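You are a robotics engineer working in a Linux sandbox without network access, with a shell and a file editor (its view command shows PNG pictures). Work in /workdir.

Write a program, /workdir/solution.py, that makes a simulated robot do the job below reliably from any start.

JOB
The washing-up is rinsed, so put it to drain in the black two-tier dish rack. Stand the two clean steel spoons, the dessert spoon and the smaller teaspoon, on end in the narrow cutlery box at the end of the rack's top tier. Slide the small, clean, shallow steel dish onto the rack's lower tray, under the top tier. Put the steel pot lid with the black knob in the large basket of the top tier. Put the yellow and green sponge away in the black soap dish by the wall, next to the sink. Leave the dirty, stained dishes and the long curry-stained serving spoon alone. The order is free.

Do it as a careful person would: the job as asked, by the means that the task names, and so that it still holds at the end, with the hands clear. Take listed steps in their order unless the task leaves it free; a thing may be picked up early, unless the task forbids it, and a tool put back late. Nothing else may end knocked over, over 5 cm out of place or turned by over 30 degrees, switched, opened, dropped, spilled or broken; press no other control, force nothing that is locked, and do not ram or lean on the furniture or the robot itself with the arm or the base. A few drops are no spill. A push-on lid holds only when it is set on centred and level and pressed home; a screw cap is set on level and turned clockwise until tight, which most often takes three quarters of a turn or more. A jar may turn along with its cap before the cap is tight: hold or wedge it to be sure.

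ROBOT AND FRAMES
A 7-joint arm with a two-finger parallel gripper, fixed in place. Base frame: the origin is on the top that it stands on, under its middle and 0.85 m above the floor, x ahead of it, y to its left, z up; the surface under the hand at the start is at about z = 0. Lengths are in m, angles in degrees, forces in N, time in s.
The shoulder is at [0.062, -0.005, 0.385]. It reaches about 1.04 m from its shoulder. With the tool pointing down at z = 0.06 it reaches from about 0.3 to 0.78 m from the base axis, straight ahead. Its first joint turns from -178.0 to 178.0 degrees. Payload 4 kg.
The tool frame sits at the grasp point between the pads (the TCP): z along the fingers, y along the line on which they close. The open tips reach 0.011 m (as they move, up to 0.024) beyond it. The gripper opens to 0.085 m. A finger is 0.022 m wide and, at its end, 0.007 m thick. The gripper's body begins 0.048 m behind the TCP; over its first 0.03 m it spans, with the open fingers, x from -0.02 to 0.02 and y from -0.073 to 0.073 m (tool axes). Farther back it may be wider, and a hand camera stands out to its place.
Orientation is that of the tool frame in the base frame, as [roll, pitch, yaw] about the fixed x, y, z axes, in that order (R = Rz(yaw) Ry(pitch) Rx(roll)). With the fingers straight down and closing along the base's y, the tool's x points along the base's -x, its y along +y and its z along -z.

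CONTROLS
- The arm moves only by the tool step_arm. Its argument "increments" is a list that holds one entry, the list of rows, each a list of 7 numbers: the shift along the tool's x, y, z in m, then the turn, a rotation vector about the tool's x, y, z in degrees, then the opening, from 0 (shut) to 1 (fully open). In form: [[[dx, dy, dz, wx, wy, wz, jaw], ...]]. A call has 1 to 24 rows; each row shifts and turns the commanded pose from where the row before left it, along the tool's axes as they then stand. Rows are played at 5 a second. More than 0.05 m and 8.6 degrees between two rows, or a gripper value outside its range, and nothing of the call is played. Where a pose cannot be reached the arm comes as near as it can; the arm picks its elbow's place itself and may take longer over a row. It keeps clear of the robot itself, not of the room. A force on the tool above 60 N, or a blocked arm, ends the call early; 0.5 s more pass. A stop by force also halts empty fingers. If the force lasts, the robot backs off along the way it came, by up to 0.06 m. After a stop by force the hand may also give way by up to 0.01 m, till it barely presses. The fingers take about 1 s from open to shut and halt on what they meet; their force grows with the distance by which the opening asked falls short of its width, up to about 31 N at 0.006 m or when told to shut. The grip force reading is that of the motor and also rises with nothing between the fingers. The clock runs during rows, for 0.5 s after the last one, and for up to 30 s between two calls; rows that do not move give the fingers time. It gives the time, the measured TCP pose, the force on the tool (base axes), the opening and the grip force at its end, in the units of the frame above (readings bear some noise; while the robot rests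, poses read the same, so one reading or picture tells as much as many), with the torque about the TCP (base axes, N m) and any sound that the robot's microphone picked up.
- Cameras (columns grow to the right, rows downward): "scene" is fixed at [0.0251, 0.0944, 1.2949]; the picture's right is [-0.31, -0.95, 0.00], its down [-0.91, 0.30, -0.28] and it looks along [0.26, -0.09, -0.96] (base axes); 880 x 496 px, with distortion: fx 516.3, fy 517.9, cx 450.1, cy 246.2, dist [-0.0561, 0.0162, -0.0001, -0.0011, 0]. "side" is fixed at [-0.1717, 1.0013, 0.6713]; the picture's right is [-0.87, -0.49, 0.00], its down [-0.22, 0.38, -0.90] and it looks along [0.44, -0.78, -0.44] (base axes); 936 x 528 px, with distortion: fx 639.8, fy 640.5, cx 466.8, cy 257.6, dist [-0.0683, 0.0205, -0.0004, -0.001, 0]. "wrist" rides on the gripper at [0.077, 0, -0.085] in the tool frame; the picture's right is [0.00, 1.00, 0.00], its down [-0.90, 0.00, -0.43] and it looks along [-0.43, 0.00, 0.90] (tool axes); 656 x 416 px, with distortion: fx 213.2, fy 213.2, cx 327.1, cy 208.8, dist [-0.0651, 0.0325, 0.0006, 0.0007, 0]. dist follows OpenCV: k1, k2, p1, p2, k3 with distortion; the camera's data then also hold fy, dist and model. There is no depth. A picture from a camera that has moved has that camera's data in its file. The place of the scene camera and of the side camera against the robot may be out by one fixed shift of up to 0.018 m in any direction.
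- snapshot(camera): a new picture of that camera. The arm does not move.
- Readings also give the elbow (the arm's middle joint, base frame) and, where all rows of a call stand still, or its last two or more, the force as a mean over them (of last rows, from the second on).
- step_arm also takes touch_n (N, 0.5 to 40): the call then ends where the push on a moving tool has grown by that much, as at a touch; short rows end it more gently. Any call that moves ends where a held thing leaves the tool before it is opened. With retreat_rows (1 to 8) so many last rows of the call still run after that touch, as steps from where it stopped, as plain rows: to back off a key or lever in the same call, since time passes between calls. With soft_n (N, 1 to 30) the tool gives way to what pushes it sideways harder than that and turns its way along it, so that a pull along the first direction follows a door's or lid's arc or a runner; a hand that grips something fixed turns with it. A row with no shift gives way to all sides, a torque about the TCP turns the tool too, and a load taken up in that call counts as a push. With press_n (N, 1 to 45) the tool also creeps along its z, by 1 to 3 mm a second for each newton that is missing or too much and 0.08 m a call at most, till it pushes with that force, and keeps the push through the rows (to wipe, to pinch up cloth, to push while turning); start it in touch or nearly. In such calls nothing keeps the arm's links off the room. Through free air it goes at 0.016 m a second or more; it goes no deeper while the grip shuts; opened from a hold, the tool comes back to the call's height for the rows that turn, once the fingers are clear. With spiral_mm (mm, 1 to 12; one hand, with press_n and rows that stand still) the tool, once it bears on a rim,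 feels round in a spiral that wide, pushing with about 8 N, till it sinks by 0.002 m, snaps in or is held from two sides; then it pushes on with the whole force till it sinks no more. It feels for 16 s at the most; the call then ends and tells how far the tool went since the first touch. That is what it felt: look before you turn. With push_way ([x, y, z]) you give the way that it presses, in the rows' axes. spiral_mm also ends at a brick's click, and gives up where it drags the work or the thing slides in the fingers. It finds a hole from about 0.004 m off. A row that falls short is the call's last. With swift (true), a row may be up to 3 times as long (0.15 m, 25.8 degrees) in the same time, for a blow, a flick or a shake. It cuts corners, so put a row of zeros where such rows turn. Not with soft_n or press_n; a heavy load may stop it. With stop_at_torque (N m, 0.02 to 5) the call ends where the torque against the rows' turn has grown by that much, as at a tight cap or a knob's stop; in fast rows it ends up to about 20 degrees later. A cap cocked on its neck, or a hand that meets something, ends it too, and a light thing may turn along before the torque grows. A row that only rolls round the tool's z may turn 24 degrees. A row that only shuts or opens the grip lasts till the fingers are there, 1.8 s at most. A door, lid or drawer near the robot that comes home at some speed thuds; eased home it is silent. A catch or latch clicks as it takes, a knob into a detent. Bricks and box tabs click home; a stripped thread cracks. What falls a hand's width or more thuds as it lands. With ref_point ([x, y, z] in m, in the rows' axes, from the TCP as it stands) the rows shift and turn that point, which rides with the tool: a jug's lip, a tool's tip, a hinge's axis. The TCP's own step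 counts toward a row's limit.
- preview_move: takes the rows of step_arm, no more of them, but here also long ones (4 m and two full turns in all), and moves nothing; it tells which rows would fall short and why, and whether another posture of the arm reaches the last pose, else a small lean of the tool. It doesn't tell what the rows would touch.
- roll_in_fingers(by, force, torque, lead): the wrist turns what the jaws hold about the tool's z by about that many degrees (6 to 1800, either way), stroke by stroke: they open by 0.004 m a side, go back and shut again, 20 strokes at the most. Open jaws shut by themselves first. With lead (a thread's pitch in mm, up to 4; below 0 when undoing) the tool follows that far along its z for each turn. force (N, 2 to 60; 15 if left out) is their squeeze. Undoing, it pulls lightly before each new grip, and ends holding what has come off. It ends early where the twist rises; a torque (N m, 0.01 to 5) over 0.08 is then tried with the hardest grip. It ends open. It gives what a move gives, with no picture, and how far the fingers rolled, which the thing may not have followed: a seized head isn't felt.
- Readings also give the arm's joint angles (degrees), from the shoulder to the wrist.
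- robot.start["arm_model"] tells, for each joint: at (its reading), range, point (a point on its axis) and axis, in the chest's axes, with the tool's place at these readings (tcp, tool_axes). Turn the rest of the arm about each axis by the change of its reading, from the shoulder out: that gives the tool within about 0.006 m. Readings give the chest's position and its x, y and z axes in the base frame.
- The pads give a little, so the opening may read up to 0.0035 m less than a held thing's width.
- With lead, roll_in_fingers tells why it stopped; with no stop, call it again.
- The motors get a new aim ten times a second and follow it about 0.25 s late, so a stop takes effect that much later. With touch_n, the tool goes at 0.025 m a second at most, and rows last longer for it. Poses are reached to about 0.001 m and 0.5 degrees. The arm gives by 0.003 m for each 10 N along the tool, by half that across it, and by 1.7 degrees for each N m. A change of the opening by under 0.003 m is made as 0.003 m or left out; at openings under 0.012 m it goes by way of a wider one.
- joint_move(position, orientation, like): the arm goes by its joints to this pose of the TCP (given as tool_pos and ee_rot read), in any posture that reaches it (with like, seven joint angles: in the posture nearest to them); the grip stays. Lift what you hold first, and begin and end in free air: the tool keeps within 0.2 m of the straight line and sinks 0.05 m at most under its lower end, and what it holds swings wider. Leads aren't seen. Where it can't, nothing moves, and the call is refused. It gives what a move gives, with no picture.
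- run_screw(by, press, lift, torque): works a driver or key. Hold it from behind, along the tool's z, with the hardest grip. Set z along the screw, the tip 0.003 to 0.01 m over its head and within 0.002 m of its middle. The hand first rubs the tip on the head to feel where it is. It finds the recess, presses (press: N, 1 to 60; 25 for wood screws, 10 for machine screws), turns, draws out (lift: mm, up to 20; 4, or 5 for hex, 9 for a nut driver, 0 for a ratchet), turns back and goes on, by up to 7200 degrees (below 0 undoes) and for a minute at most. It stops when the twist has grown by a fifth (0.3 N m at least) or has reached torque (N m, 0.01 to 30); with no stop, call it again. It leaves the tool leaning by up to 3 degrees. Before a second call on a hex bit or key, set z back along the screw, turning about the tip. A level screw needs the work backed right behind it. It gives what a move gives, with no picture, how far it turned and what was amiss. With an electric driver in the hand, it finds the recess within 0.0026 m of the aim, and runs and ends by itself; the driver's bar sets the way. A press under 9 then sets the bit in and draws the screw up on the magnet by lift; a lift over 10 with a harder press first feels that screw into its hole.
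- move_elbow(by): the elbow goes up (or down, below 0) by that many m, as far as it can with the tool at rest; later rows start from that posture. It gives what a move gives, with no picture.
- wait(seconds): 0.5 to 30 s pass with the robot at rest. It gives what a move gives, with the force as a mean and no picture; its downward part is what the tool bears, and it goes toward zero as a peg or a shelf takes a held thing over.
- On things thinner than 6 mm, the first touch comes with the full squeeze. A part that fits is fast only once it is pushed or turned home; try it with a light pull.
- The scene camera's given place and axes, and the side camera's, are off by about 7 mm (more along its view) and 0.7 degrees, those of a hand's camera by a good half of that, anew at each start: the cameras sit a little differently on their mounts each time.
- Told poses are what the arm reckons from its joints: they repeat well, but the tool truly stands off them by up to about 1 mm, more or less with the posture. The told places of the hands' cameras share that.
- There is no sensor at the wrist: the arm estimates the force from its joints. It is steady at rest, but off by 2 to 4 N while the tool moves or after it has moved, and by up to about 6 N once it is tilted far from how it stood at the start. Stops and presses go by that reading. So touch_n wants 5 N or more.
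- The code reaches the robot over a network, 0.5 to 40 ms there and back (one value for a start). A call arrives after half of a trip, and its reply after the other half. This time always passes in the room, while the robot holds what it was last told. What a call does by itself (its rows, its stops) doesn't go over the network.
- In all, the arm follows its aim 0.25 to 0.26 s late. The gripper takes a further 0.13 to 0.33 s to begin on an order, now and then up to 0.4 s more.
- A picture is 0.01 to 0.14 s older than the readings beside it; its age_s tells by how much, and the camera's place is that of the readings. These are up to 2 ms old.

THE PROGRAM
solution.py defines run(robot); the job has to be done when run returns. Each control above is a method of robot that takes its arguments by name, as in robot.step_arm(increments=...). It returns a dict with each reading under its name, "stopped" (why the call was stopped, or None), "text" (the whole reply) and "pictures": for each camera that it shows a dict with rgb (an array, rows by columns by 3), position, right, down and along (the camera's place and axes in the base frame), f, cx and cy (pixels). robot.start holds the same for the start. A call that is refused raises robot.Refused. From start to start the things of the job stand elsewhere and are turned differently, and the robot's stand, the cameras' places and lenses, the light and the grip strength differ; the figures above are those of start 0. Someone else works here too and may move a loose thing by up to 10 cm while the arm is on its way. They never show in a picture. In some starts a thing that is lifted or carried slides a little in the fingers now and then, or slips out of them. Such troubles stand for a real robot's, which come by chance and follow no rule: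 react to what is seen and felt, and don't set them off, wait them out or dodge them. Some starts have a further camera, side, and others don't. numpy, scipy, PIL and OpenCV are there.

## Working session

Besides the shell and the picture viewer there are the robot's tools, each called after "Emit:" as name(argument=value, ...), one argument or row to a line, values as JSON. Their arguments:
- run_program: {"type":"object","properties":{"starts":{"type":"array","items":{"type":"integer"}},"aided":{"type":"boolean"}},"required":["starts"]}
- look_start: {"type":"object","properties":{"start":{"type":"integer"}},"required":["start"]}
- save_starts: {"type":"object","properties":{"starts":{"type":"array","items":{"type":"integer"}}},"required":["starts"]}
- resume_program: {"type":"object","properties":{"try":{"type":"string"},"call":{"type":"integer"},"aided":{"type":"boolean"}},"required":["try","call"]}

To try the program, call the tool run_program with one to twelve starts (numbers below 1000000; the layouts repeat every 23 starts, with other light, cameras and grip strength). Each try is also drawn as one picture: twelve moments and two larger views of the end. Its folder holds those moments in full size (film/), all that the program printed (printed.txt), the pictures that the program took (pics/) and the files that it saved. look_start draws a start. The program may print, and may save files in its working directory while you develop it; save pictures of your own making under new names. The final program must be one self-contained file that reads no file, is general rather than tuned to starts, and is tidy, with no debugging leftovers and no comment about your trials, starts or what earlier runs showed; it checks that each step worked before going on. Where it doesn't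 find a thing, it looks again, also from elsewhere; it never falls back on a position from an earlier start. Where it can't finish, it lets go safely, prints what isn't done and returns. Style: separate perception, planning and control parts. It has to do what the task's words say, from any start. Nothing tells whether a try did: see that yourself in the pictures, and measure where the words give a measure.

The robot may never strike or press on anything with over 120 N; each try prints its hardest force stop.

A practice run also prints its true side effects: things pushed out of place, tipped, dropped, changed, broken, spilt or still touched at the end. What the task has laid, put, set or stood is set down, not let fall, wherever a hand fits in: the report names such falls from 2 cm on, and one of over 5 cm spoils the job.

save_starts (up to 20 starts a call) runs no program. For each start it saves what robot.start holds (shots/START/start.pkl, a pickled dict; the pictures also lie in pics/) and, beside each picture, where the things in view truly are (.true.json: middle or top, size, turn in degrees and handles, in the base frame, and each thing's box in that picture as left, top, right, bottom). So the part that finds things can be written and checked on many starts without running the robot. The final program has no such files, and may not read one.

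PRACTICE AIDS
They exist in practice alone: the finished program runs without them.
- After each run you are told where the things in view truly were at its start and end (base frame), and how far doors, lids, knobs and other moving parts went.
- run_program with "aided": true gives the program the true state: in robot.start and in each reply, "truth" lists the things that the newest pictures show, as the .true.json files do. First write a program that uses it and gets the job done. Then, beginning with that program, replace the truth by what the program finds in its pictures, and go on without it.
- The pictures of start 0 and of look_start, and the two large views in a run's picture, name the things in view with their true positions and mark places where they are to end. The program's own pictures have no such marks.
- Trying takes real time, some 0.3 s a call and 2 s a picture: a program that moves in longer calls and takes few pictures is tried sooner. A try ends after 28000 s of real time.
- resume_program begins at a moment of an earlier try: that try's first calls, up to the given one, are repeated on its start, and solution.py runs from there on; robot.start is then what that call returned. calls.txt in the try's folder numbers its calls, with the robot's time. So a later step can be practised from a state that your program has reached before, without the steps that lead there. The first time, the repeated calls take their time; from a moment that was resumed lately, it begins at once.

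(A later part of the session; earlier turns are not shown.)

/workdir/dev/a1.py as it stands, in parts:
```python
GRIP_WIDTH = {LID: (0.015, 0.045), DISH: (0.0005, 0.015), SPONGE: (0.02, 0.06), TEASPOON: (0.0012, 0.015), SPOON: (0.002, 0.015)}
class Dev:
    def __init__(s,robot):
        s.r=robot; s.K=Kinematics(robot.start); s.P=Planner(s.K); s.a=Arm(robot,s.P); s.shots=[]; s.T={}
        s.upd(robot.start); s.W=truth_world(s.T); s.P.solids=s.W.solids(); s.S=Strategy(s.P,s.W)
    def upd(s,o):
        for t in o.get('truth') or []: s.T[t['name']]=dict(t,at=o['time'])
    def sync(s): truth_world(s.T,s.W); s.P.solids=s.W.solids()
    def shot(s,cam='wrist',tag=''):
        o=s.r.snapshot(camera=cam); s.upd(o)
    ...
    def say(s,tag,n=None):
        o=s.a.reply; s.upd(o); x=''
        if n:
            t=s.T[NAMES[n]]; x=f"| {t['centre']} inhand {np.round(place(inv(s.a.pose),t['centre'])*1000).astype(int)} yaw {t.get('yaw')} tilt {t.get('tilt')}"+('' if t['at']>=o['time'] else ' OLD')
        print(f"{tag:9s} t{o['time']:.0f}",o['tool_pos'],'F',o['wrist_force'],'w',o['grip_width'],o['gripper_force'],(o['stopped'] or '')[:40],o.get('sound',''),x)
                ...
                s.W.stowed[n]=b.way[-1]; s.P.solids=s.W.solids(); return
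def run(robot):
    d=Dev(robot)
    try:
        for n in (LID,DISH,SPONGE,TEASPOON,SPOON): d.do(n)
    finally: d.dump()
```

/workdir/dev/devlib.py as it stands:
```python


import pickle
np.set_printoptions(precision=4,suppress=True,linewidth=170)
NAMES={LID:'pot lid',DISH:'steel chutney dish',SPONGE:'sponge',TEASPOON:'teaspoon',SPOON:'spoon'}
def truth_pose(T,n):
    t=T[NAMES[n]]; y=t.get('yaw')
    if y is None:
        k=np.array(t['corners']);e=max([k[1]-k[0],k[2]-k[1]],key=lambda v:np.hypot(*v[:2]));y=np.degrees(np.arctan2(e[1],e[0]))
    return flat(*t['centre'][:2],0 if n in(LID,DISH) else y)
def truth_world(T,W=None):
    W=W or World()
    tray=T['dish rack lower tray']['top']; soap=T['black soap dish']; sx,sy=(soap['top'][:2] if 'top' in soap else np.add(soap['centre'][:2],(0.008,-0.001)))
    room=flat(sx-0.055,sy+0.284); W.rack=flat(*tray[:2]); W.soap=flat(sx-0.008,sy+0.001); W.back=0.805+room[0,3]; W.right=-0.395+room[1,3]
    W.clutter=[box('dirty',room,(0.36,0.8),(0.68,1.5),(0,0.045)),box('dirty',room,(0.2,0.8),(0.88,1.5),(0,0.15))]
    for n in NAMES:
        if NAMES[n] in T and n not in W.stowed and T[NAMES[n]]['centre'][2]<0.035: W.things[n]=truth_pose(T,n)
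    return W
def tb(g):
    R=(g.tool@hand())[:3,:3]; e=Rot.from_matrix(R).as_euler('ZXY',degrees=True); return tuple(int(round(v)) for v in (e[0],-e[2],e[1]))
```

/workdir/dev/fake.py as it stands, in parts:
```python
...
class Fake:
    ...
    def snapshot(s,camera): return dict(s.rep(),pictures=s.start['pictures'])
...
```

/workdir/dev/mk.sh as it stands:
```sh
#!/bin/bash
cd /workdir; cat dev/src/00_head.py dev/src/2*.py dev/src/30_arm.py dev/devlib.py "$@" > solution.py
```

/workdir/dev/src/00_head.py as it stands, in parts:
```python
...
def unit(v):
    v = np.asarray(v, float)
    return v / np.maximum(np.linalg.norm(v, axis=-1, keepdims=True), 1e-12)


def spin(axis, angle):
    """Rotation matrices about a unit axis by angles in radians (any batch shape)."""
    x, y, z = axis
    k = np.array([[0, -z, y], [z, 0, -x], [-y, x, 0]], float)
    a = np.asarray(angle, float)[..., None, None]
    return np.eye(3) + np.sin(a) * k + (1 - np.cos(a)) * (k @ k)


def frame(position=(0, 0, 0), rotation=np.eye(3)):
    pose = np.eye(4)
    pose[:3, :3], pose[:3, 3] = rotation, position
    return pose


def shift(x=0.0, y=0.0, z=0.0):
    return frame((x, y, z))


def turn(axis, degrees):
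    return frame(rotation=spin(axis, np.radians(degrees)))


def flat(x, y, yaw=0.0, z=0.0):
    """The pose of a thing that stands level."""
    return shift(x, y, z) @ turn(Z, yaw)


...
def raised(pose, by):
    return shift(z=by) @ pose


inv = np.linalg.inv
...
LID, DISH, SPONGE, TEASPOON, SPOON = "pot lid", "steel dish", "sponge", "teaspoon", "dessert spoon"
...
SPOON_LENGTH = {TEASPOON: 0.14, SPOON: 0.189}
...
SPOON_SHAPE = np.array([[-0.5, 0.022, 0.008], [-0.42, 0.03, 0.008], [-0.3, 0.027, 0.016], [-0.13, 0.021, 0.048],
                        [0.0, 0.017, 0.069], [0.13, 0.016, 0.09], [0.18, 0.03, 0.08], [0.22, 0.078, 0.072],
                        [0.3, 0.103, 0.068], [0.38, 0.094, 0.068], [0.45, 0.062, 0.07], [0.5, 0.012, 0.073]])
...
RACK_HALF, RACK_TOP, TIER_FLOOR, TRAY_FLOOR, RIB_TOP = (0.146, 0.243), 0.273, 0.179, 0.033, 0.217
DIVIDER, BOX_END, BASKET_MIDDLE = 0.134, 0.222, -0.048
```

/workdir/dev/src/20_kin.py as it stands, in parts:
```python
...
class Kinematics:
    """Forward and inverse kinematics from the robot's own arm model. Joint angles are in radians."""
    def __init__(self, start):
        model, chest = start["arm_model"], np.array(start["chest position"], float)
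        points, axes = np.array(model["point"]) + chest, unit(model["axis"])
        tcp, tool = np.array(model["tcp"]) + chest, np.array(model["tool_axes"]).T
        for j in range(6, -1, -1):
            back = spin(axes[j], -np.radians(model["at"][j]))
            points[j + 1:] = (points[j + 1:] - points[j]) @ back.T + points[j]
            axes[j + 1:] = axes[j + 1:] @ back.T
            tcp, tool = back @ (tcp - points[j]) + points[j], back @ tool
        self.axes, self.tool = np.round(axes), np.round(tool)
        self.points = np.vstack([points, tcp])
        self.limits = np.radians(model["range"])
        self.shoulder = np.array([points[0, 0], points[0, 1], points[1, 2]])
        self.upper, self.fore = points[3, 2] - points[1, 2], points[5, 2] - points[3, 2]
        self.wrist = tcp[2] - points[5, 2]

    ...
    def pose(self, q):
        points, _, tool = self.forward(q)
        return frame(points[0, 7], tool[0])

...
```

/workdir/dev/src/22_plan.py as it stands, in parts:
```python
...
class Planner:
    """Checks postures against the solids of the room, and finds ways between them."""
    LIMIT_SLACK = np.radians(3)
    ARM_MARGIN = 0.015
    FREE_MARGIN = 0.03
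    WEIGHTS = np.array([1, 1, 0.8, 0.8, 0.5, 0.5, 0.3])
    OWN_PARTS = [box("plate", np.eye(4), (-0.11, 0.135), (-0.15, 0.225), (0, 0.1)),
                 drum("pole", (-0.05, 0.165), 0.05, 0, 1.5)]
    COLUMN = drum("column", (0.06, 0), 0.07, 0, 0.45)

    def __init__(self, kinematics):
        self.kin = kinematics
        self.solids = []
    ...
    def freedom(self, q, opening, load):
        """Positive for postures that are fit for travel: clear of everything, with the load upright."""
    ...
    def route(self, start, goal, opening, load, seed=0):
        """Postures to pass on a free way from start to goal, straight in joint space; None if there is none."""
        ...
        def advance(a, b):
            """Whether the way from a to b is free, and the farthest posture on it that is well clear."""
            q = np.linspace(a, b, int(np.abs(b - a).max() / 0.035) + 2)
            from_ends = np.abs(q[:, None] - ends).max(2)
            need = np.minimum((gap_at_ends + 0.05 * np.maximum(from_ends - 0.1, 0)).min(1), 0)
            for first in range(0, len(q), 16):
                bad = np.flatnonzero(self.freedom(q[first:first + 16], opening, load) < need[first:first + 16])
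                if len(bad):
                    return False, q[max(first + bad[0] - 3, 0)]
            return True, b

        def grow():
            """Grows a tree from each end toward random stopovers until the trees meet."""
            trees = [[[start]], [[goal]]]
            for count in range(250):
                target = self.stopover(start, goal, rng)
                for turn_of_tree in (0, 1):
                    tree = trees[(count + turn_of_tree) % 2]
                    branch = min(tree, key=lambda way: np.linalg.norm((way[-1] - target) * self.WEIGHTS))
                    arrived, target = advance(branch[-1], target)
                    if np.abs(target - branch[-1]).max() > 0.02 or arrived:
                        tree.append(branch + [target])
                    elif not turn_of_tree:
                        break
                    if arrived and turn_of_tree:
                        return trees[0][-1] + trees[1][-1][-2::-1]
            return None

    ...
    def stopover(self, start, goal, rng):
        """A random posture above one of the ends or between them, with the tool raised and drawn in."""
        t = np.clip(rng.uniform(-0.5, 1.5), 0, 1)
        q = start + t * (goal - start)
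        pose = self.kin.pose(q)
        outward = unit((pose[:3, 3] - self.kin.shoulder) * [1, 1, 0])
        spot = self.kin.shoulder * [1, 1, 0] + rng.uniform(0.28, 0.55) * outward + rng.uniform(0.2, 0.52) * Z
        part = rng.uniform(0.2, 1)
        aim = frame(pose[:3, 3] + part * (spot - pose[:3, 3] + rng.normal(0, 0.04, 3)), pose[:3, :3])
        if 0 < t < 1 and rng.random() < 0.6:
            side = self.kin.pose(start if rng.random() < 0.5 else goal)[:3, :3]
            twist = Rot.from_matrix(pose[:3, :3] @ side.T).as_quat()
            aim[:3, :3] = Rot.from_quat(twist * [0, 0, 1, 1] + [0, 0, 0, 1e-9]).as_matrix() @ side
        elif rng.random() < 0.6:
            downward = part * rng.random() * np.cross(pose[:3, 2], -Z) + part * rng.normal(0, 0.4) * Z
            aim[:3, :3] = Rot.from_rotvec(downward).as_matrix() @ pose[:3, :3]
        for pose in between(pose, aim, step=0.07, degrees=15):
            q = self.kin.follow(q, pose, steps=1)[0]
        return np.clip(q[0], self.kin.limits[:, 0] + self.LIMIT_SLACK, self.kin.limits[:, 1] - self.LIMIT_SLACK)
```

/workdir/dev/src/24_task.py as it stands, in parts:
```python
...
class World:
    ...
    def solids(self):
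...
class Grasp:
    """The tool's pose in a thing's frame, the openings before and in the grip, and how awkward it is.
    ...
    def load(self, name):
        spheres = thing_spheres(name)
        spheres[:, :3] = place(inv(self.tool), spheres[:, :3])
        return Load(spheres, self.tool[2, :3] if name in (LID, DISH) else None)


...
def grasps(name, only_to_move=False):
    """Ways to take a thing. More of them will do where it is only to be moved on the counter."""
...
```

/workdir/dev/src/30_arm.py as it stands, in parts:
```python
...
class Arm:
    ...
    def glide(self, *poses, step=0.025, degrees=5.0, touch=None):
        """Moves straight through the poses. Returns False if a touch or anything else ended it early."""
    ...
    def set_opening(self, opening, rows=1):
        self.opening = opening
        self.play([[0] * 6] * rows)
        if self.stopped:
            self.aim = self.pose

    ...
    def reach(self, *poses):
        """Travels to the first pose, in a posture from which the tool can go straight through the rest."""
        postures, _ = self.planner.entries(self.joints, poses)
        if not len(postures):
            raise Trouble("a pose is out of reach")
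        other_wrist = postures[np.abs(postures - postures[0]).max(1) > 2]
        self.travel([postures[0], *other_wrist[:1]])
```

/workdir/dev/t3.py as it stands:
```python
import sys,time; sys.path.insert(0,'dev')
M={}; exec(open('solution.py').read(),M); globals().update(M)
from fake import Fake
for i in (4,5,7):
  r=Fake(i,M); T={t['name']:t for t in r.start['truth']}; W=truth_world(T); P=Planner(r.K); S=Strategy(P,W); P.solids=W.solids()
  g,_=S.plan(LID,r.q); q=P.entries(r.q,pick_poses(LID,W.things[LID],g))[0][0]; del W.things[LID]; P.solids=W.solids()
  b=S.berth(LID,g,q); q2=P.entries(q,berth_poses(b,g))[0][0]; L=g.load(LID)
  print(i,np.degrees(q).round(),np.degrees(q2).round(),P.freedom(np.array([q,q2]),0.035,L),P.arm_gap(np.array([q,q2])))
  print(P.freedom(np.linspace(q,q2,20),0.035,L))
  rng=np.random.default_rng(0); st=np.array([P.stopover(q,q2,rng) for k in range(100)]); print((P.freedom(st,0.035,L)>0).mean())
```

```bash
cd /workdir; cat >> dev/t3.py <<'E'
  t=time.time(); print(P.route(q,q2,0.0,L,0),time.time()-t)
  print(np.round([r.K.pose(x)[:3,3] for x in st[P.freedom(st,0.035,L)>0]],2).tolist())
E
python3 dev/t3.py | tail -12; cat /tmp/f7.txt | cut -c1-150
```

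```text
None 0.7172651290893555
[[0.53, -0.14, 0.38], [0.46, -0.1, 0.43], [0.43, 0.05, 0.4], [0.48, -0.13, 0.46], [0.3, -0.09, 0.51], [0.52, 0.08, 0.39], [0.5, -0.14, 0.39], [0.56, -0.18, 0.39], [0.48, -0.13, 0.42], [0.42, 0.09, 0.46], [0.63, 0.06, 0.36], [0.41, -0.02, 0.43], [0.57, -0.19, 0.36], [0.41, -0.08, 0.4], [0.4, -0.08, 0.42], [0.48, -0.18, 0.38], [0.46, 0.21, 0.38], [0.56, -0.24, 0.37], [0.5, 0.12, 0.37], [0.56, 0.13, 0.37], [0.47, -0.14, 0.37], [0.5, 0.06, 0.36], [0.48, -0.15, 0.39], [0.55, -0.14, 0.37], [0.56, 0.26, 0.18], [0.56, 0.07, 0.4], [0.59, 0.1, 0.39], [0.59, -0.18, 0.4], [0.38, 0.04, 0.48], [0.54, -0.13, 0.43], [0.58, -0.19, 0.38], [0.53, -0.15, 0.38]]
5 [ 26.  53.  -0.  76.   0.  51. 124.] [-19.  37.   0.  60.  -0.  83. 109.] [0.0085 0.0194] [0.065 0.065]
[ 0.0085 -0.0129 -0.0346 -0.0474 -0.0444 -0.054  -0.0531 -0.044  -0.0515 -0.05   -0.0488 -0.0471 -0.0414 -0.0414 -0.043  -0.0388 -0.0256 -0.012   0.0031  0.0194]
0.32
None 0.699202299118042
[[0.54, -0.14, 0.38], [0.46, -0.09, 0.43], [0.43, 0.06, 0.4], [0.49, -0.12, 0.46], [0.3, -0.08, 0.51], [0.5, 0.1, 0.39], [0.51, -0.14, 0.39], [0.57, -0.18, 0.39], [0.48, -0.13, 0.42], [0.41, 0.1, 0.46], [0.61, 0.08, 0.36], [0.41, -0.01, 0.43], [0.58, -0.18, 0.36], [0.42, -0.08, 0.4], [0.4, -0.08, 0.42], [0.49, -0.18, 0.38], [0.56, -0.23, 0.37], [0.49, 0.13, 0.37], [0.54, 0.15, 0.37], [0.52, 0.25, 0.21], [0.47, -0.13, 0.37], [0.49, 0.07, 0.36], [0.49, -0.15, 0.39], [0.55, -0.14, 0.37], [0.53, 0.28, 0.18], [0.55, 0.08, 0.4], [0.58, 0.12, 0.39], [0.59, -0.18, 0.4], [0.38, 0.05, 0.48], [0.54, -0.13, 0.43], [0.59, -0.19, 0.38], [0.53, -0.15, 0.38]]
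7 [ 29.  63.  -0.  54.   0.  63. 121.] [-20.  35.   0.  63.  -0.  82. 110.] [0.035  0.0194] [0.065 0.065]
[ 0.035   0.0242  0.0151 -0.0104 -0.0384 -0.0474 -0.0506 -0.0512 -0.048  -0.051  -0.0435 -0.0463 -0.0414 -0.0421 -0.0427 -0.033  -0.021  -0.0091  0.0035  0.0194]
0.44
None 0.7272984981536865
[[0.52, -0.15, 0.38], [0.46, -0.09, 0.43], [0.43, 0.07, 0.4], [0.48, -0.13, 0.46], [0.3, -0.09, 0.51], [0.51, 0.12, 0.39], [0.5, -0.14, 0.39], [0.57, 0.27, 0.25], [0.56, -0.18, 0.39], [0.48, -0.13, 0.42], [0.42, 0.12, 0.46], [0.57, 0.28, 0.27], [0.63, 0.1, 0.36], [0.41, -0.01, 0.44], [0.59, 0.27, 0.2], [0.58, 0.28, 0.17], [0.57, 0.27, 0.16], [0.57, -0.18, 0.36], [0.41, -0.08, 0.4], [0.4, -0.08, 0.42], [0.48, -0.19, 0.38], [0.62, 0.29, 0.15], [0.56, -0.24, 0.37], [0.49, 0.15, 0.37], [0.55, 0.27, 0.25], [0.5, -0.07, 0.36], [0.56, 0.17, 0.37], [0.54, 0.29, 0.21], [0.51, 0.25, 0.25], [0.51, 0.26, 0.2], [0.47, -0.14, 0.37], [0.5, 0.09, 0.36], [0.48, -0.15, 0.39], [0.54, -0.14, 0.37], [0.54, 0.31, 0.18], [0.55, 0.27, 0.26], [0.55, 0.1, 0.4], [0.54, 0.27, 0.26], [0.59, 0.14, 0.39], [0.58, -0.18, 0.4], [0.38, 0.06, 0.48], [0.54, -0.13, 0.43], [0.58, -0.19, 0.38], [0.53, -0.15, 0.38]]
pot lid grasp (-30, 0, 0) 
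   jm [0.63 0.31 0.13] [ 29.  63.  -0.  54.   0.  63. 121.] travel 49
at        t4 [np.float64(0.635), np.float64(0.315), np.float64(0.057)] F [0, 0, 0] w 0.07 0   | [0.635, 0.315, 0.028] inhand [ 0  0 29] yaw 58.0 tilt 
shut      t5 [np.float64(0.635), np.float64(0.315), np.float64(0.057)] F [0, 0, 0] w 0.0 0   | [0.635, 0.315, 0.028] inhand [ 0  0 29] yaw 58.0 tilt 0
lifted    t7 [np.float64(0.635), np.float64(0.315), np.float64(0.127)] F [0, 0, 0] w 0.0 0   | [0.635, 0.315, 0.028] inhand [ 0  0 99] yaw 58.0 tilt 0
   berth [ 0.    -0.048  0.217] tool z [ 0.  0. -1.]
Traceback (most recent call last):
  File "/workdir/dev/fake.py", line 28, in <module>
    t=time.time(); r=Fake(int(i),M); M['run'](r); print('start',i,'cpu',round(time.time()-t,1),'sim',round(r.t))
                                     ~~~~~~~~^^^
  File "solution.py", line 880, in run
    for n in (LID,DISH,SPONGE,TEASPOON,SPOON): d.do(n)
                                               ~~~~^^^
  File "solution.py", line 874, in do
    s.put(n,g,st or (b:=s.S.berth(n,g,s.a.joints)))
    ~~~~~^^^^^^^^^^^^^^^^^^^^^^^^^^^^^^^^^^^^^^^^^^
  File "solution.py", line 862, in put
    a.reach(*poses); s.say('above',n)
    ~~~~~~~^^^^^^^^
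  File "solution.py", line 803, in reach
    self.travel([postures[0], *other_wrist[:1]])
    ~~~~~~~~~~~^^^^^^^^^^^^^^^^^^^^^^^^^^^^^^^^^
  File "solution.py", line 780, in travel
    raise Trouble("no free way was found")
Trouble: no free way was found
```

```bash
cd /workdir; python3 - <<'E'
s=open('dev/src/22_plan.py').read()
s=s.replace("outward = unit((pose[:3, 3] - self.kin.shoulder) * [1, 1, 0])","outward = spin(Z, rng.normal(0, 0.35)) @ unit((pose[:3, 3] - self.kin.shoulder) * [1, 1, 0])")
s=s.replace("rng.uniform(0.2, 0.52) * Z\n        part = rng.uniform(0.2, 1)","rng.uniform(0.2, 0.52) * Z\n        part = min(rng.uniform(0.2, 1.4), 1)")
s=s.replace("FREE_MARGIN = 0.03","FREE_MARGIN = 0.025").replace("range(250)","range(400)").replace("first + bad[0] - 3","first + bad[0] - 2")
s=s.replace("(gap_at_ends + 0.05 * np.maximum(from_ends - 0.1, 0))","(gap_at_ends + 0.04 * np.maximum(from_ends - 0.2, 0))")
open('dev/src/22_plan.py','w').write(s)
E
cat > dev/fakeall.sh <<'E'
#!/bin/bash
cd /workdir; seq 0 22 | xargs -P2 -I{} sh -c 'OMP_NUM_THREADS=1 python3 dev/fake.py {} > /tmp/f{}.txt 2>&1; echo {} $(grep -c jm /tmp/f{}.txt) $(grep "^start\|!!\|^Trouble\|Error" /tmp/f{}.txt)' | sort -n | paste - - 
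E
chmod +x dev/fakeall.sh; dev/mk.sh dev/a1.py; dev/fakeall.sh
```

```text
0 30 start 0 cpu 18.6 sim 186	1 32 start 1 cpu 13.2 sim 163
2 34 start 2 cpu 17.3 sim 222	3 35 start 3 cpu 15.0 sim 169
4 30 start 4 cpu 15.1 sim 158	5 32 start 5 cpu 19.0 sim 166
6 37 start 6 cpu 12.7 sim 183	7 35 start 7 cpu 15.2 sim 163
8 32 start 8 cpu 12.8 sim 162	9 38 start 9 cpu 14.5 sim 174
10 37 start 10 cpu 20.6 sim 199	11 33 start 11 cpu 16.0 sim 165
12 35 start 12 cpu 13.0 sim 212	13 31 start 13 cpu 13.4 sim 212
14 43 start 14 cpu 13.4 sim 212	15 38 start 15 cpu 20.6 sim 201
16 37 start 16 cpu 14.4 sim 180	17 31 start 17 cpu 13.5 sim 186
18 45 start 18 cpu 33.7 sim 247	19 35 start 19 cpu 15.2 sim 170
20 37 start 20 cpu 16.5 sim 204	21 33 start 21 cpu 12.4 sim 164
22 32 start 22 cpu 18.2 sim 189	
```

Emit:
run_program(
  starts=[0],
  aided=true,
)

```text
start 0: the program crashed; ended at 4 s after 3 calls; force stops 0; side effects: none; picture: runs/006_start0/film.png
truly, at the start (base frame, m): spoon middle [0.293, 0.274, 0.009], turned 179.0 degrees; dish rack cutlery box top [0.581, 0.039, 0.179], turned 180.0 degrees; teaspoon middle [0.446, 0.535, 0.007], turned -144.0 degrees; steel chutney dish middle [0.241, 0.405, 0.015], turned 68.0 degrees; dish rack lower tray top [0.581, -0.138, 0.033], turned 180.0 degrees; pot lid middle [0.624, 0.311, 0.028], turned 101.0 degrees; dish rack top basket top [0.581, -0.186, 0.179], turned 180.0 degrees; sponge middle [0.7, 0.509, 0.016]; black soap dish top [0.055, -0.284, 0.004], turned 180.0 degrees; canister middle [0.65, 0.43, 0.773], turned -97.0 degrees
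truly, at the end (base frame, m): spoon middle [0.293, 0.274, 0.009], turned 179.0 degrees; dish rack cutlery box top [0.581, 0.039, 0.179], turned 180.0 degrees; teaspoon middle [0.446, 0.535, 0.007], turned -144.0 degrees; steel chutney dish middle [0.241, 0.405, 0.015], turned 68.0 degrees; dish rack lower tray top [0.581, -0.138, 0.033], turned 180.0 degrees; pot lid middle [0.624, 0.311, 0.028], turned 101.0 degrees; dish rack top basket top [0.581, -0.186, 0.179], turned 180.0 degrees; sponge middle [0.7, 0.509, 0.016]; black soap dish top [0.055, -0.284, 0.004], turned 180.0 degrees; dish rack middle [0.581, -0.138, 0.138], turned 180.0 degrees
pot lid grasp (0, 0, 0) 
Traceback (most recent call last):
  File "solution.py", line 880, in run
    for n in (LID,DISH,SPONGE,TEASPOON,SPOON): d.do(n)
                                               ~~~~^^^
  File "solution.py", line 873, in do
    g,st=s.pick(n)
         ~~~~~~^^^
  File "solution.py", line 847, in pick
    a.reach(hover,grip); s.shot('wrist','hover '+n); s.sync()
                         ~~~~~~^^^^^^^^^^^^^^^^^^^^
  File "solution.py", line 833, in shot
    o=s.r.snapshot(camera=cam); s.upd(o)
                                ~~~~~^^^
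  File "solution.py", line 830, in upd
    for t in o.get('truth') or []: s.T[t['name']]=dict(t,at=o['time'])
                                                            ~^^^^^^^^
KeyError: 'time'
```

```bash
cd /workdir; sed -i "s/dict(t,at=o\['time'\])/dict(t,at=o.get('time',-1))/" dev/a1.py; dev/mk.sh dev/a1.py
```

```text
(no output)
```

Emit:
run_program(
  starts=[0],
  aided=true,
)

```text
start 0: the program ran to its end; ended at 224 s after 111 calls; force stops 0; side effects: none; picture: runs/007_start0/film.png
truly, at the start (base frame, m): spoon middle [0.293, 0.274, 0.009], turned 179.0 degrees; dish rack cutlery box top [0.581, 0.039, 0.179], turned 180.0 degrees; teaspoon middle [0.446, 0.535, 0.007], turned -144.0 degrees; steel chutney dish middle [0.241, 0.405, 0.015], turned 68.0 degrees; dish rack lower tray top [0.581, -0.138, 0.033], turned 180.0 degrees; pot lid middle [0.624, 0.311, 0.028], turned 101.0 degrees; dish rack top basket top [0.581, -0.186, 0.179], turned 180.0 degrees; sponge middle [0.7, 0.509, 0.016]; black soap dish top [0.055, -0.284, 0.004], turned 180.0 degrees; canister middle [0.65, 0.43, 0.773], turned -97.0 degrees
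truly, at the end (base frame, m): spoon middle [0.51, 0.047, 0.229], turned -38.0 degrees; dish rack cutlery box top [0.581, 0.039, 0.179], turned -180.0 degrees; teaspoon middle [0.698, 0.003, 0.244], turned 137.0 degrees; steel chutney dish middle [0.508, -0.202, 0.048], turned -77.0 degrees; dish rack lower tray top [0.581, -0.138, 0.033], turned -180.0 degrees; pot lid middle [0.581, -0.186, 0.25], turned 42.0 degrees; sponge middle [0.085, -0.283, 0.032]; black soap dish top [0.055, -0.284, 0.004], turned 180.0 degrees; dish rack middle [0.581, -0.138, 0.138], turned -180.0 degrees; drying mat middle [0.527, -0.133, 0.002], turned -180.0 degrees
truly, parts that move: sink wall socket switch turns from -7 (shut) to 7 (open) degrees: -7 at the start, -7 to -7 on the way, -7 at the end; left tap handle turns from 0 (shut) to 90 (open) degrees: 0 at the start, 0 to 0 on the way, 0 at the end
.077] inhand [-33  -1  42] yaw -145.0 tilt 0
   berth [0.1116 0.1444 0.2465] tool z [ 0.55 -0.55 -0.63]
above     t174 [0.6669, 0.0323, 0.4226] F [0.7, -0.5, 2.3] w 0.0089 30.9   | [0.675, 0.024, 0.371] inhand [-33   0  41] yaw 131.0 tilt 81
near      t179 [0.6794, 0.0195, 0.3051] F [1.0, -2.2, 0.3] w 0.0089 31.0   | [0.688, 0.011, 0.254] inhand [-32   0  42] yaw 131.0 tilt 81
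touch     t181 [0.6797, 0.0195, 0.299] F [0.9, -1.1, 0.7] w 0.0089 30.1 stopped in row 7: the force on the tool   | [0.688, 0.012, 0.247] inhand [-33  -1  41] yaw 133.0 tilt 80
   dz -0.0004
open      t184 [0.6797, 0.0194, 0.2998] F [0.4, -1.1, 0.8] w 0.0226 0.1   | [0.698, 0.003, 0.244] inhand [-28  -1  54] yaw 137.0 tilt 70
back      t185 [0.654, 0.0445, 0.3285] F [1.3, -0.6, 1.5] w 0.0226 0.1   | [0.698, 0.003, 0.244] inhand [-28  -2 100] yaw 137.0 tilt 70
after     t185 [0.654, 0.0445, 0.3285] F [1.3, -0.6, 1.5] w 0.0226 0.1   | [0.698, 0.003, 0.244] inhand [-28  -2 100] yaw 137.0 tilt 70
dessert spoon grasp (0, 20, 0) 
touch     t199 [0.3338, 0.2733, 0.0263] F [-2.5, -1.8, 1.3] w 0.0226 0.2 stopped in row 7: the force on the tool   
   touch dz -0.0009
at        t200 [0.3337, 0.2732, 0.0275] F [-3.2, -0.8, 0.0] w 0.0226 0.0   | [0.293, 0.274, 0.009] inhand [-32   0  31] yaw 179.0 tilt 0
shut      t201 [0.3339, 0.2732, 0.0276] F [-3.4, -0.4, -0.5] w 0.0107 31.0   | [0.293, 0.274, 0.009] inhand [-32   0  32] yaw 179.0 tilt 0
lifted    t202 [0.3336, 0.2732, 0.0973] F [-2.5, -2.1, -2.8] w 0.0107 30.3   | [0.293, 0.274, 0.079] inhand [-32   0  31] yaw 178.0 tilt 0
   berth [-0.1012  0.2012  0.2737] tool z [ 0.71 -0.71 -0.07]
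above     t213 [0.4657, 0.0773, 0.4297] F [1.9, -0.3, 2.7] w 0.0107 30.8   | [0.486, 0.057, 0.395] inhand [-32   0  31] yaw -44.0 tilt 106
near      t219 [0.4538, 0.0896, 0.3119] F [0.9, -1.2, 1.6] w 0.0107 31.1   | [0.474, 0.069, 0.278] inhand [-32   0  31] yaw -44.0 tilt 106
touch     t220 [0.4535, 0.0891, 0.3058] F [1.1, -0.1, 4.5] w 0.0107 31.3 stopped in row 5: the force on the tool   | [0.474, 0.069, 0.271] inhand [-33   0  31] yaw -44.0 tilt 106
   dz 0.0003
open      t223 [0.4537, 0.089, 0.3064] F [1.2, 0.2, 3.5] w 0.0226 0.1   | [0.51, 0.047, 0.229] inhand [-72 -10  75] yaw -38.0 tilt 152
back      t224 [0.4213, 0.1216, 0.31] F [0.5, -1.7, 2.2] w 0.0226 0.0   | [0.51, 0.047, 0.229] inhand [-72 -10 121] yaw -38.0 tilt 152
after     t224 [0.4213, 0.1216, 0.31] F [0.5, -1.7, 2.2] w 0.0226 0.0   | [0.51, 0.047, 0.229] inhand [-72 -10 121] yaw -38.0 tilt 152
```

```bash
cd /workdir; cut -c1-200 runs/007_start0/printed.txt | sed 's/stopped in row \([0-9]*\): the force on the tool/STOP\1/'
```

```text
pot lid grasp (0, 0, 0) 
at        t7 [0.6241, 0.311, 0.0573] F [-1.2, -2.1, -1.8] w 0.0703 0.1   | [0.624, 0.311, 0.028] inhand [ 0  0 29] yaw 101.0 tilt 0
shut      t9 [0.6239, 0.3109, 0.057] F [-1.3, -1.7, -0.9] w 0.0381 30.3   | [0.624, 0.311, 0.028] inhand [ 0  0 29] yaw 102.0 tilt 0
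lifted    t11 [0.6241, 0.3111, 0.1272] F [-0.6, -1.2, -1.2] w 0.0381 30.4   | [0.624, 0.311, 0.098] inhand [ 0  0 29] yaw 102.0 tilt 0
   berth [ 0.    -0.048  0.217] tool z [ 0.  0. -1.]
above     t18 [0.5813, -0.1862, 0.3737] F [-0.4, -1.3, -2.2] w 0.0381 30.5   | [0.581, -0.186, 0.344] inhand [ 0  0 30] yaw 42.0 tilt 0
near      t23 [0.5807, -0.1866, 0.2798] F [0.8, -3.9, -2.6] w 0.0381 29.9   | [0.581, -0.186, 0.25] inhand [ 0  1 30] yaw 42.0 tilt 0
touch     t24 [0.581, -0.1868, 0.2797] F [0.0, -5.0, -0.7] w 0.0381 30.0 STOP3   | [0.581, -0.187, 0.25] inhand [ 0  0 30] yaw 42.0 tilt 0
   dz 0.0057
open      t26 [0.5809, -0.1865, 0.2808] F [0.8, -3.0, -0.6] w 0.0699 0.1   | [0.581, -0.186, 0.25] inhand [ 0  0 31] yaw 42.0 tilt 0
back      t28 [0.5807, -0.1858, 0.326] F [-0.4, -2.7, -1.0] w 0.0699 0.1   | [0.581, -0.186, 0.25] inhand [ 0  0 76] yaw 42.0 tilt 0
after     t28 [0.5807, -0.1858, 0.326] F [-0.4, -2.7, -1.0] w 0.0699 0.1   | [0.581, -0.186, 0.25] inhand [ 0  0 76] yaw 42.0 tilt 0
steel dish grasp (180, 50, -10) 
at        t41 [0.2476, 0.3614, 0.0343] F [-2.7, -2.9, -0.7] w 0.0255 0.0   | [0.241, 0.405, 0.015] inhand [ 16 -40  22] yaw 68.0 tilt 0
shut      t43 [0.2478, 0.3617, 0.0349] F [-2.5, -2.4, 0.6] w 0.0081 31.1   | [0.241, 0.404, 0.015] inhand [ 16 -38  23] yaw 69.0 tilt 0
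lifted    t44 [0.2477, 0.3613, 0.1052] F [-1.4, -1.2, -2.3] w 0.007 30.6   | [0.241, 0.403, 0.081] inhand [ 19 -37  25] yaw 69.0 tilt 7
   berth [-0.066 -0.06   0.033] tool z [ 0.7   0.33 -0.63]
above     t62 [0.4208, -0.1822, 0.109] F [3.8, -0.3, -2.3] w 0.007 31.0   | [0.45, -0.213, 0.084] inhand [ 20 -37  26] yaw -78.0 tilt 7
near      t65 [0.4785, -0.1693, 0.0755] F [4.8, -1.3, -0.8] w 0.007 30.8 STOP5   | [0.508, -0.2, 0.052] inhand [ 19 -37  26] yaw -78.0 tilt 6
   dz 0.0078
open      t67 [0.4785, -0.1695, 0.0768] F [5.4, -1.1, -1.0] w 0.0259 0.1   | [0.508, -0.202, 0.048] inhand [ 23 -37  28] yaw -77.0 tilt 0
back      t69 [0.4465, -0.1839, 0.1056] F [4.4, -1.7, 0.2] w 0.0259 0.1   | [0.508, -0.202, 0.048] inhand [ 24 -38  74] yaw -77.0 tilt 0
after     t70 [0.4202, -0.1823, 0.11] F [3.2, 1.2, -0.9] w 0.0259 0.0   | [0.508, -0.202, 0.048] inhand [ 15 -53  94] yaw -77.0 tilt 0
sponge grasp (0, -30, 0) 
at        t89 [0.6967, 0.509, 0.0234] F [0.1, -0.4, -0.2] w 0.0851 0.1   | [0.7, 0.509, 0.016] inhand [-1  0  8] yaw None tilt None
shut      t91 [0.6973, 0.5103, 0.0269] F [-0.6, -1.8, 2.7] w 0.0374 10.2   | [0.703, 0.51, 0.016] inhand [-1  0 12] yaw None tilt None
lifted    t93 [0.6969, 0.509, 0.0937] F [1.6, -0.8, -0.4] w 0.0366 8.8   | [0.703, 0.509, 0.08] inhand [-2 -1 15] yaw None tilt None
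   berth [-0.496 -0.145  0.016] tool z [-0.5   0.   -0.87]
above     t104 [0.0873, -0.2832, 0.1043] F [-3.5, -2.5, -0.8] w 0.0366 9.1   | [0.082, -0.284, 0.09] inhand [-3 -1 15] yaw None tilt None
near      t107 [0.0875, -0.2829, 0.0462] F [-3.1, -1.2, 0.6] w 0.0366 9.3   | [0.082, -0.283, 0.033] inhand [-2  0 14] yaw None tilt None
touch     t108 [0.0877, -0.2828, 0.0427] F [-2.3, -1.3, 3.1] w 0.0366 10.2 STOP5   | [0.082, -0.283, 0.032] inhand [ 0  0 12] yaw None tilt None
   dz 0.0032
open      t111 [0.0879, -0.2827, 0.0432] F [-1.8, -1.1, -1.8] w 0.0851 0.0   | [0.085, -0.283, 0.032] inhand [-3  0 11] yaw None tilt None
back      t112 [0.1103, -0.2827, 0.0823] F [-0.1, -2.1, -1.7] w 0.0851 0.0   | [0.085, -0.283, 0.032] inhand [-3  0 56] yaw None tilt None
after     t112 [0.1103, -0.2827, 0.0823] F [-0.1, -2.1, -1.7] w 0.0851 0.0   | [0.085, -0.283, 0.032] inhand [-3  0 56] yaw None tilt None
teaspoon grasp (0, 0, 0) stage
touch     t135 [0.4574, 0.543, 0.024] F [0.6, -1.6, 1.0] w 0.0215 0.1 STOP7   
   touch dz -0.0008
at        t135 [0.4575, 0.5432, 0.025] F [1.0, -0.9, 0.4] w 0.0215 0.1   | [0.446, 0.535, 0.007] inhand [-14   0  18] yaw -144.0 tilt 0
shut      t137 [0.4574, 0.5432, 0.025] F [0.9, -0.8, 0.4] w 0.0078 30.8   | [0.446, 0.535, 0.007] inhand [-14   0  18] yaw -144.0 tilt 0
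lifted    t138 [0.4574, 0.5431, 0.0946] F [0.0, 0.1, -1.8] w 0.0078 31.0   | [0.446, 0.535, 0.077] inhand [-14   0  18] yaw -145.0 tilt 0
   berth [-0.236  0.583  0.   ] tool z [ 0.  0. -1.]
above     t141 [0.3561, 0.4533, 0.0852] F [-1.5, -3.0, -2.0] w 0.0078 30.6   | [0.345, 0.445, 0.067] inhand [-14   0  18] yaw -145.0 tilt 0
near      t144 [0.3558, 0.4532, 0.0307] F [-2.0, -0.4, -0.1] w 0.0078 30.6   | [0.345, 0.445, 0.013] inhand [-14   0  18] yaw -145.0 tilt 0
touch     t145 [0.3565, 0.4541, 0.025] F [-0.5, -1.7, 0.4] w 0.0078 30.6 STOP6   | [0.345, 0.446, 0.007] inhand [-14   0  18] yaw -145.0 tilt 0
   dz 0.0002
open      t148 [0.3561, 0.4534, 0.0259] F [-2.2, -1.2, -0.2] w 0.0218 0.1   | [0.345, 0.445, 0.007] inhand [-14   0  19] yaw -144.0 tilt 0
back      t149 [0.356, 0.453, 0.071] F [-1.1, -1.3, -2.0] w 0.0218 0.0   | [0.345, 0.445, 0.007] inhand [-14   0  64] yaw -144.0 tilt 0
after     t149 [0.356, 0.453, 0.071] F [-1.1, -1.3, -2.0] w 0.0218 0.0   | [0.345, 0.445, 0.007] inhand [-14   0  64] yaw -144.0 tilt 0
teaspoon grasp (0, 30, 0) 
touch     t159 [0.3845, 0.4734, 0.0263] F [-4.0, -3.1, 2.6] w 0.0218 0.0 STOP7   
   touch dz -0.0008
at        t159 [0.3848, 0.4746, 0.0276] F [-4.2, -3.4, 1.9] w 0.0218 0.1   | [0.345, 0.445, 0.007] inhand [-33   1  43] yaw -144.0 tilt 0
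shut      t161 [0.3847, 0.4738, 0.0273] F [-3.9, -2.5, 0.7] w 0.0089 30.7   | [0.345, 0.445, 0.007] inhand [-32   0  42] yaw -145.0 tilt 0
lifted    t162 [0.385, 0.4743, 0.097] F [-3.0, -2.0, 0.2] w 0.0089 30.2   | [0.345, 0.446, 0.077] inhand [-33  -1  42] yaw -145.0 tilt 0
   berth [0.1116 0.1444 0.2465] tool z [ 0.55 -0.55 -0.63]
above     t174 [0.6669, 0.0323, 0.4226] F [0.7, -0.5, 2.3] w 0.0089 30.9   | [0.675, 0.024, 0.371] inhand [-33   0  41] yaw 131.0 tilt 81
near      t179 [0.6794, 0.0195, 0.3051] F [1.0, -2.2, 0.3] w 0.0089 31.0   | [0.688, 0.011, 0.254] inhand [-32   0  42] yaw 131.0 tilt 81
touch     t181 [0.6797, 0.0195, 0.299] F [0.9, -1.1, 0.7] w 0.0089 30.1 STOP7   | [0.688, 0.012, 0.247] inhand [-33  -1  41] yaw 133.0 tilt 80
   dz -0.0004
open      t184 [0.6797, 0.0194, 0.2998] F [0.4, -1.1, 0.8] w 0.0226 0.1   | [0.698, 0.003, 0.244] inhand [-28  -1  54] yaw 137.0 tilt 70
back      t185 [0.654, 0.0445, 0.3285] F [1.3, -0.6, 1.5] w 0.0226 0.1   | [0.698, 0.003, 0.244] inhand [-28  -2 100] yaw 137.0 tilt 70
after     t185 [0.654, 0.0445, 0.3285] F [1.3, -0.6, 1.5] w 0.0226 0.1   | [0.698, 0.003, 0.244] inhand [-28  -2 100] yaw 137.0 tilt 70
dessert spoon grasp (0, 20, 0) 
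touch     t199 [0.3338, 0.2733, 0.0263] F [-2.5, -1.8, 1.3] w 0.0226 0.2 STOP7   
   touch dz -0.0009
at        t200 [0.3337, 0.2732, 0.0275] F [-3.2, -0.8, 0.0] w 0.0226 0.0   | [0.293, 0.274, 0.009] inhand [-32   0  31] yaw 179.0 tilt 0
shut      t201 [0.3339, 0.2732, 0.0276] F [-3.4, -0.4, -0.5] w 0.0107 31.0   | [0.293, 0.274, 0.009] inhand [-32   0  32] yaw 179.0 tilt 0
lifted    t202 [0.3336, 0.2732, 0.0973] F [-2.5, -2.1, -2.8] w 0.0107 30.3   | [0.293, 0.274, 0.079] inhand [-32   0  31] yaw 178.0 tilt 0
   berth [-0.1012  0.2012  0.2737] tool z [ 0.71 -0.71 -0.07]
above     t213 [0.4657, 0.0773, 0.4297] F [1.9, -0.3, 2.7] w 0.0107 30.8   | [0.486, 0.057, 0.395] inhand [-32   0  31] yaw -44.0 tilt 106
near      t219 [0.4538, 0.0896, 0.3119] F [0.9, -1.2, 1.6] w 0.0107 31.1   | [0.474, 0.069, 0.278] inhand [-32   0  31] yaw -44.0 tilt 106
touch     t220 [0.4535, 0.0891, 0.3058] F [1.1, -0.1, 4.5] w 0.0107 31.3 STOP5   | [0.474, 0.069, 0.271] inhand [-33   0  31] yaw -44.0 tilt 106
   dz 0.0003
open      t223 [0.4537, 0.089, 0.3064] F [1.2, 0.2, 3.5] w 0.0226 0.1   | [0.51, 0.047, 0.229] inhand [-72 -10  75] yaw -38.0 tilt 152
back      t224 [0.4213, 0.1216, 0.31] F [0.5, -1.7, 2.2] w 0.0226 0.0   | [0.51, 0.047, 0.229] inhand [-72 -10 121] yaw -38.0 tilt 152
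after     t224 [0.4213, 0.1216, 0.31] F [0.5, -1.7, 2.2] w 0.0226 0.0   | [0.51, 0.047, 0.229] inhand [-72 -10 121] yaw -38.0 tilt 152
```

View /workdir/runs/007_start0/film.png

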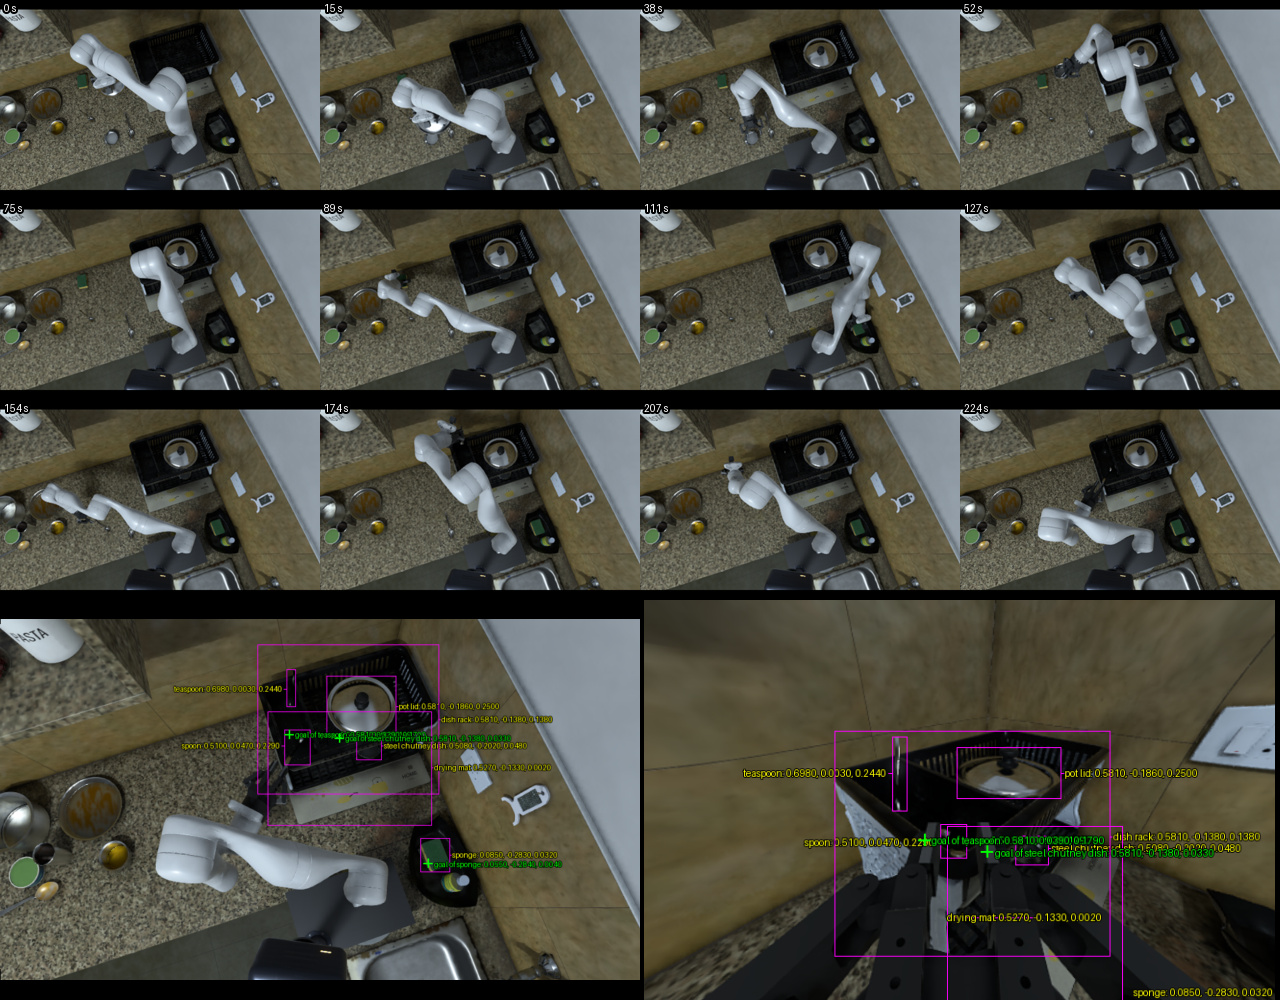

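```bash
cd /workdir
tail -22 runs/007_start0/calls.txt | cut -c1-150
```

```text
90 183.5 s step_arm
91 185.1 s step_arm
92 185.1 s snapshot
93 191.4 s joint_move
94 193.8 s joint_move
95 193.8 s snapshot
96 196.8 s step_arm
97 198.7 s step_arm
98 199.5 s step_arm
99 200.8 s step_arm
100 202.3 s step_arm
101 202.3 s snapshot
102 207.0 s joint_move
103 211.5 s joint_move
104 213.3 s joint_move
105 218.8 s step_arm
106 220.4 s step_arm
107 221.2 s step_arm
108 221.2 s snapshot
109 222.7 s step_arm
110 224.2 s step_arm
111 224.2 s snapshot
```

```bash
cd /workdir; python3 - <<'E'
s=open('dev/a1.py').read()
open('dev/devcls.py','w').write(s[:s.index('def run(robot):')].replace("s.K=Kinematics(robot.start)","s.K=Kinematics(robot.start if 'arm_model' in robot.start else START0)").replace("class Dev:","START0=%r\nclass Dev:"%({k:v for k,v in __import__('pickle').load(open('shots/0/start.pkl','rb')).items() if k in('arm_model','chest position')},)))
E
cat > dev/e4.py <<'E'
def stand_pose(name,rack,side,end,fx,fy,top,roll):
    """foot offsets from the nominal corner, handle offset (diag) at rim level"""
    L,h=SPOON_LENGTH[name],RACK_TOP-TIER_FLOOR
    tip=SPOON_SHAPE[-1]*[1,0,1]*L; at=np.array([tip[0]-h,0,L*np.interp(0.5-h/L,*SPOON_SHAPE.T[::2])]); sh=unit(tip-at)
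    own=frame(tip,np.column_stack([sh,Y,np.cross(sh,Y)]))
    c=np.array([side*0.122,BOX_END if end>0 else DIVIDER,TIER_FLOOR]); foot=c-[side*fx,end*fy,0]; up=c-[side*top,end*top,-h]
    x=unit(foot-up); d=unit([-side,-end,0]); z=unit(d-x*(d@x))
    return rack@frame(foot,np.column_stack([x,np.cross(z,x),z]))@turn(X,roll)@inv(own)
def run(robot):
    robot.start=dict(robot.start); 
    o=robot.wait(seconds=0.5); robot.start.update(o); s0=robot.snapshot(camera='scene'); robot.start['truth']=s0['truth']
    d=Dev(robot); a=d.a; n=SPOON; d.W.things={}; d.W.stowed={LID:flat(0.581,-0.186,0,0.222)}; d.P.solids=d.W.solids(); a.opening=0
    def held():
        d.upd(a.reply); t=d.T['spoon']; e=np.radians(t['tilt']); w=np.radians(t['yaw'])
        x=np.array([np.cos(e)*np.cos(w),np.cos(e)*np.sin(w),-np.sin(e)]); 
        if t['tilt']>90: x[:2]*=-1
        y=a.pose[:3,1]; x=unit(x-y*(x@y)); 
        y=y if np.cross(x,y)@a.pose[:3,2]<0 else -y
        return inv(frame(t['centre'],np.column_stack([x,y,np.cross(x,y)]))@shift(z=-0.009))@a.pose
    tool=[g for g in grasps(n) if tb(g)==(0,20,0)][0].tool; print(tool,held())
    last=None
    for side,end,fx,fy,top,roll in TRIALS:
        g=Grasp(tool,0.03,0); a.load=g.load(n)
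        rest=stand_pose(n,d.W.rack,side,end,fx,fy,top,roll); inw=frame(0.01*unit([-side,-end,0]))@rest
        P=[p@tool for p in (raised(inw,0.125),raised(inw,0.03),raised(rest,0.008),rest)]
        print('TRIAL',side,end,fx,fy,top,roll)
        if last!=(side,end):
            if last: a.glide(raised(frame(0.01*unit([-last[0],-last[1],0]))@a.aim,0.02)); a.glide(raised(a.aim,0.105))
            a.reach(*P); a.glide(P[1])
        last=(side,end)
        ok=a.glide(P[2],touch=6)
        if ok: a.glide(raised(P[3],-0.006),step=0.002,touch=5)
        d.say('touch',n); print('   dz',(a.pose[:3,3]-P[3][:3,3]).round(4)); a.glide(raised(a.pose,0.0005))
        a.set_opening(0.03,8); d.say('open',n)
        c=np.array(d.T['spoon']['centre']); print('   rel',(inv(d.W.rack)@np.r_[c,1])[:3])
        if c[2]<0.255: break
        a.set_opening(0,2); a.glide(raised(a.aim,0.01)); d.say('regrip',n); tool=held()
E
(cat dev/devcls.py; echo "TRIALS=[(-1,1,.02,.02,.008,180),(-1,1,.024,.024,.008,180),(1,1,.022,.022,.008,0),(1,-1,.024,.024,.008,0),(1,-1,.028,.028,.008,0),(1,-1,.032,.032,.008,0),(1,-1,.036,.036,.008,0),(1,-1,.040,.040,.008,0),(1,-1,.045,.045,.008,0),(1,-1,.05,.05,.008,0)]"; cat dev/e4.py) > /tmp/x.py; dev/mk.sh /tmp/x.py
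```

```text
(no output)
```

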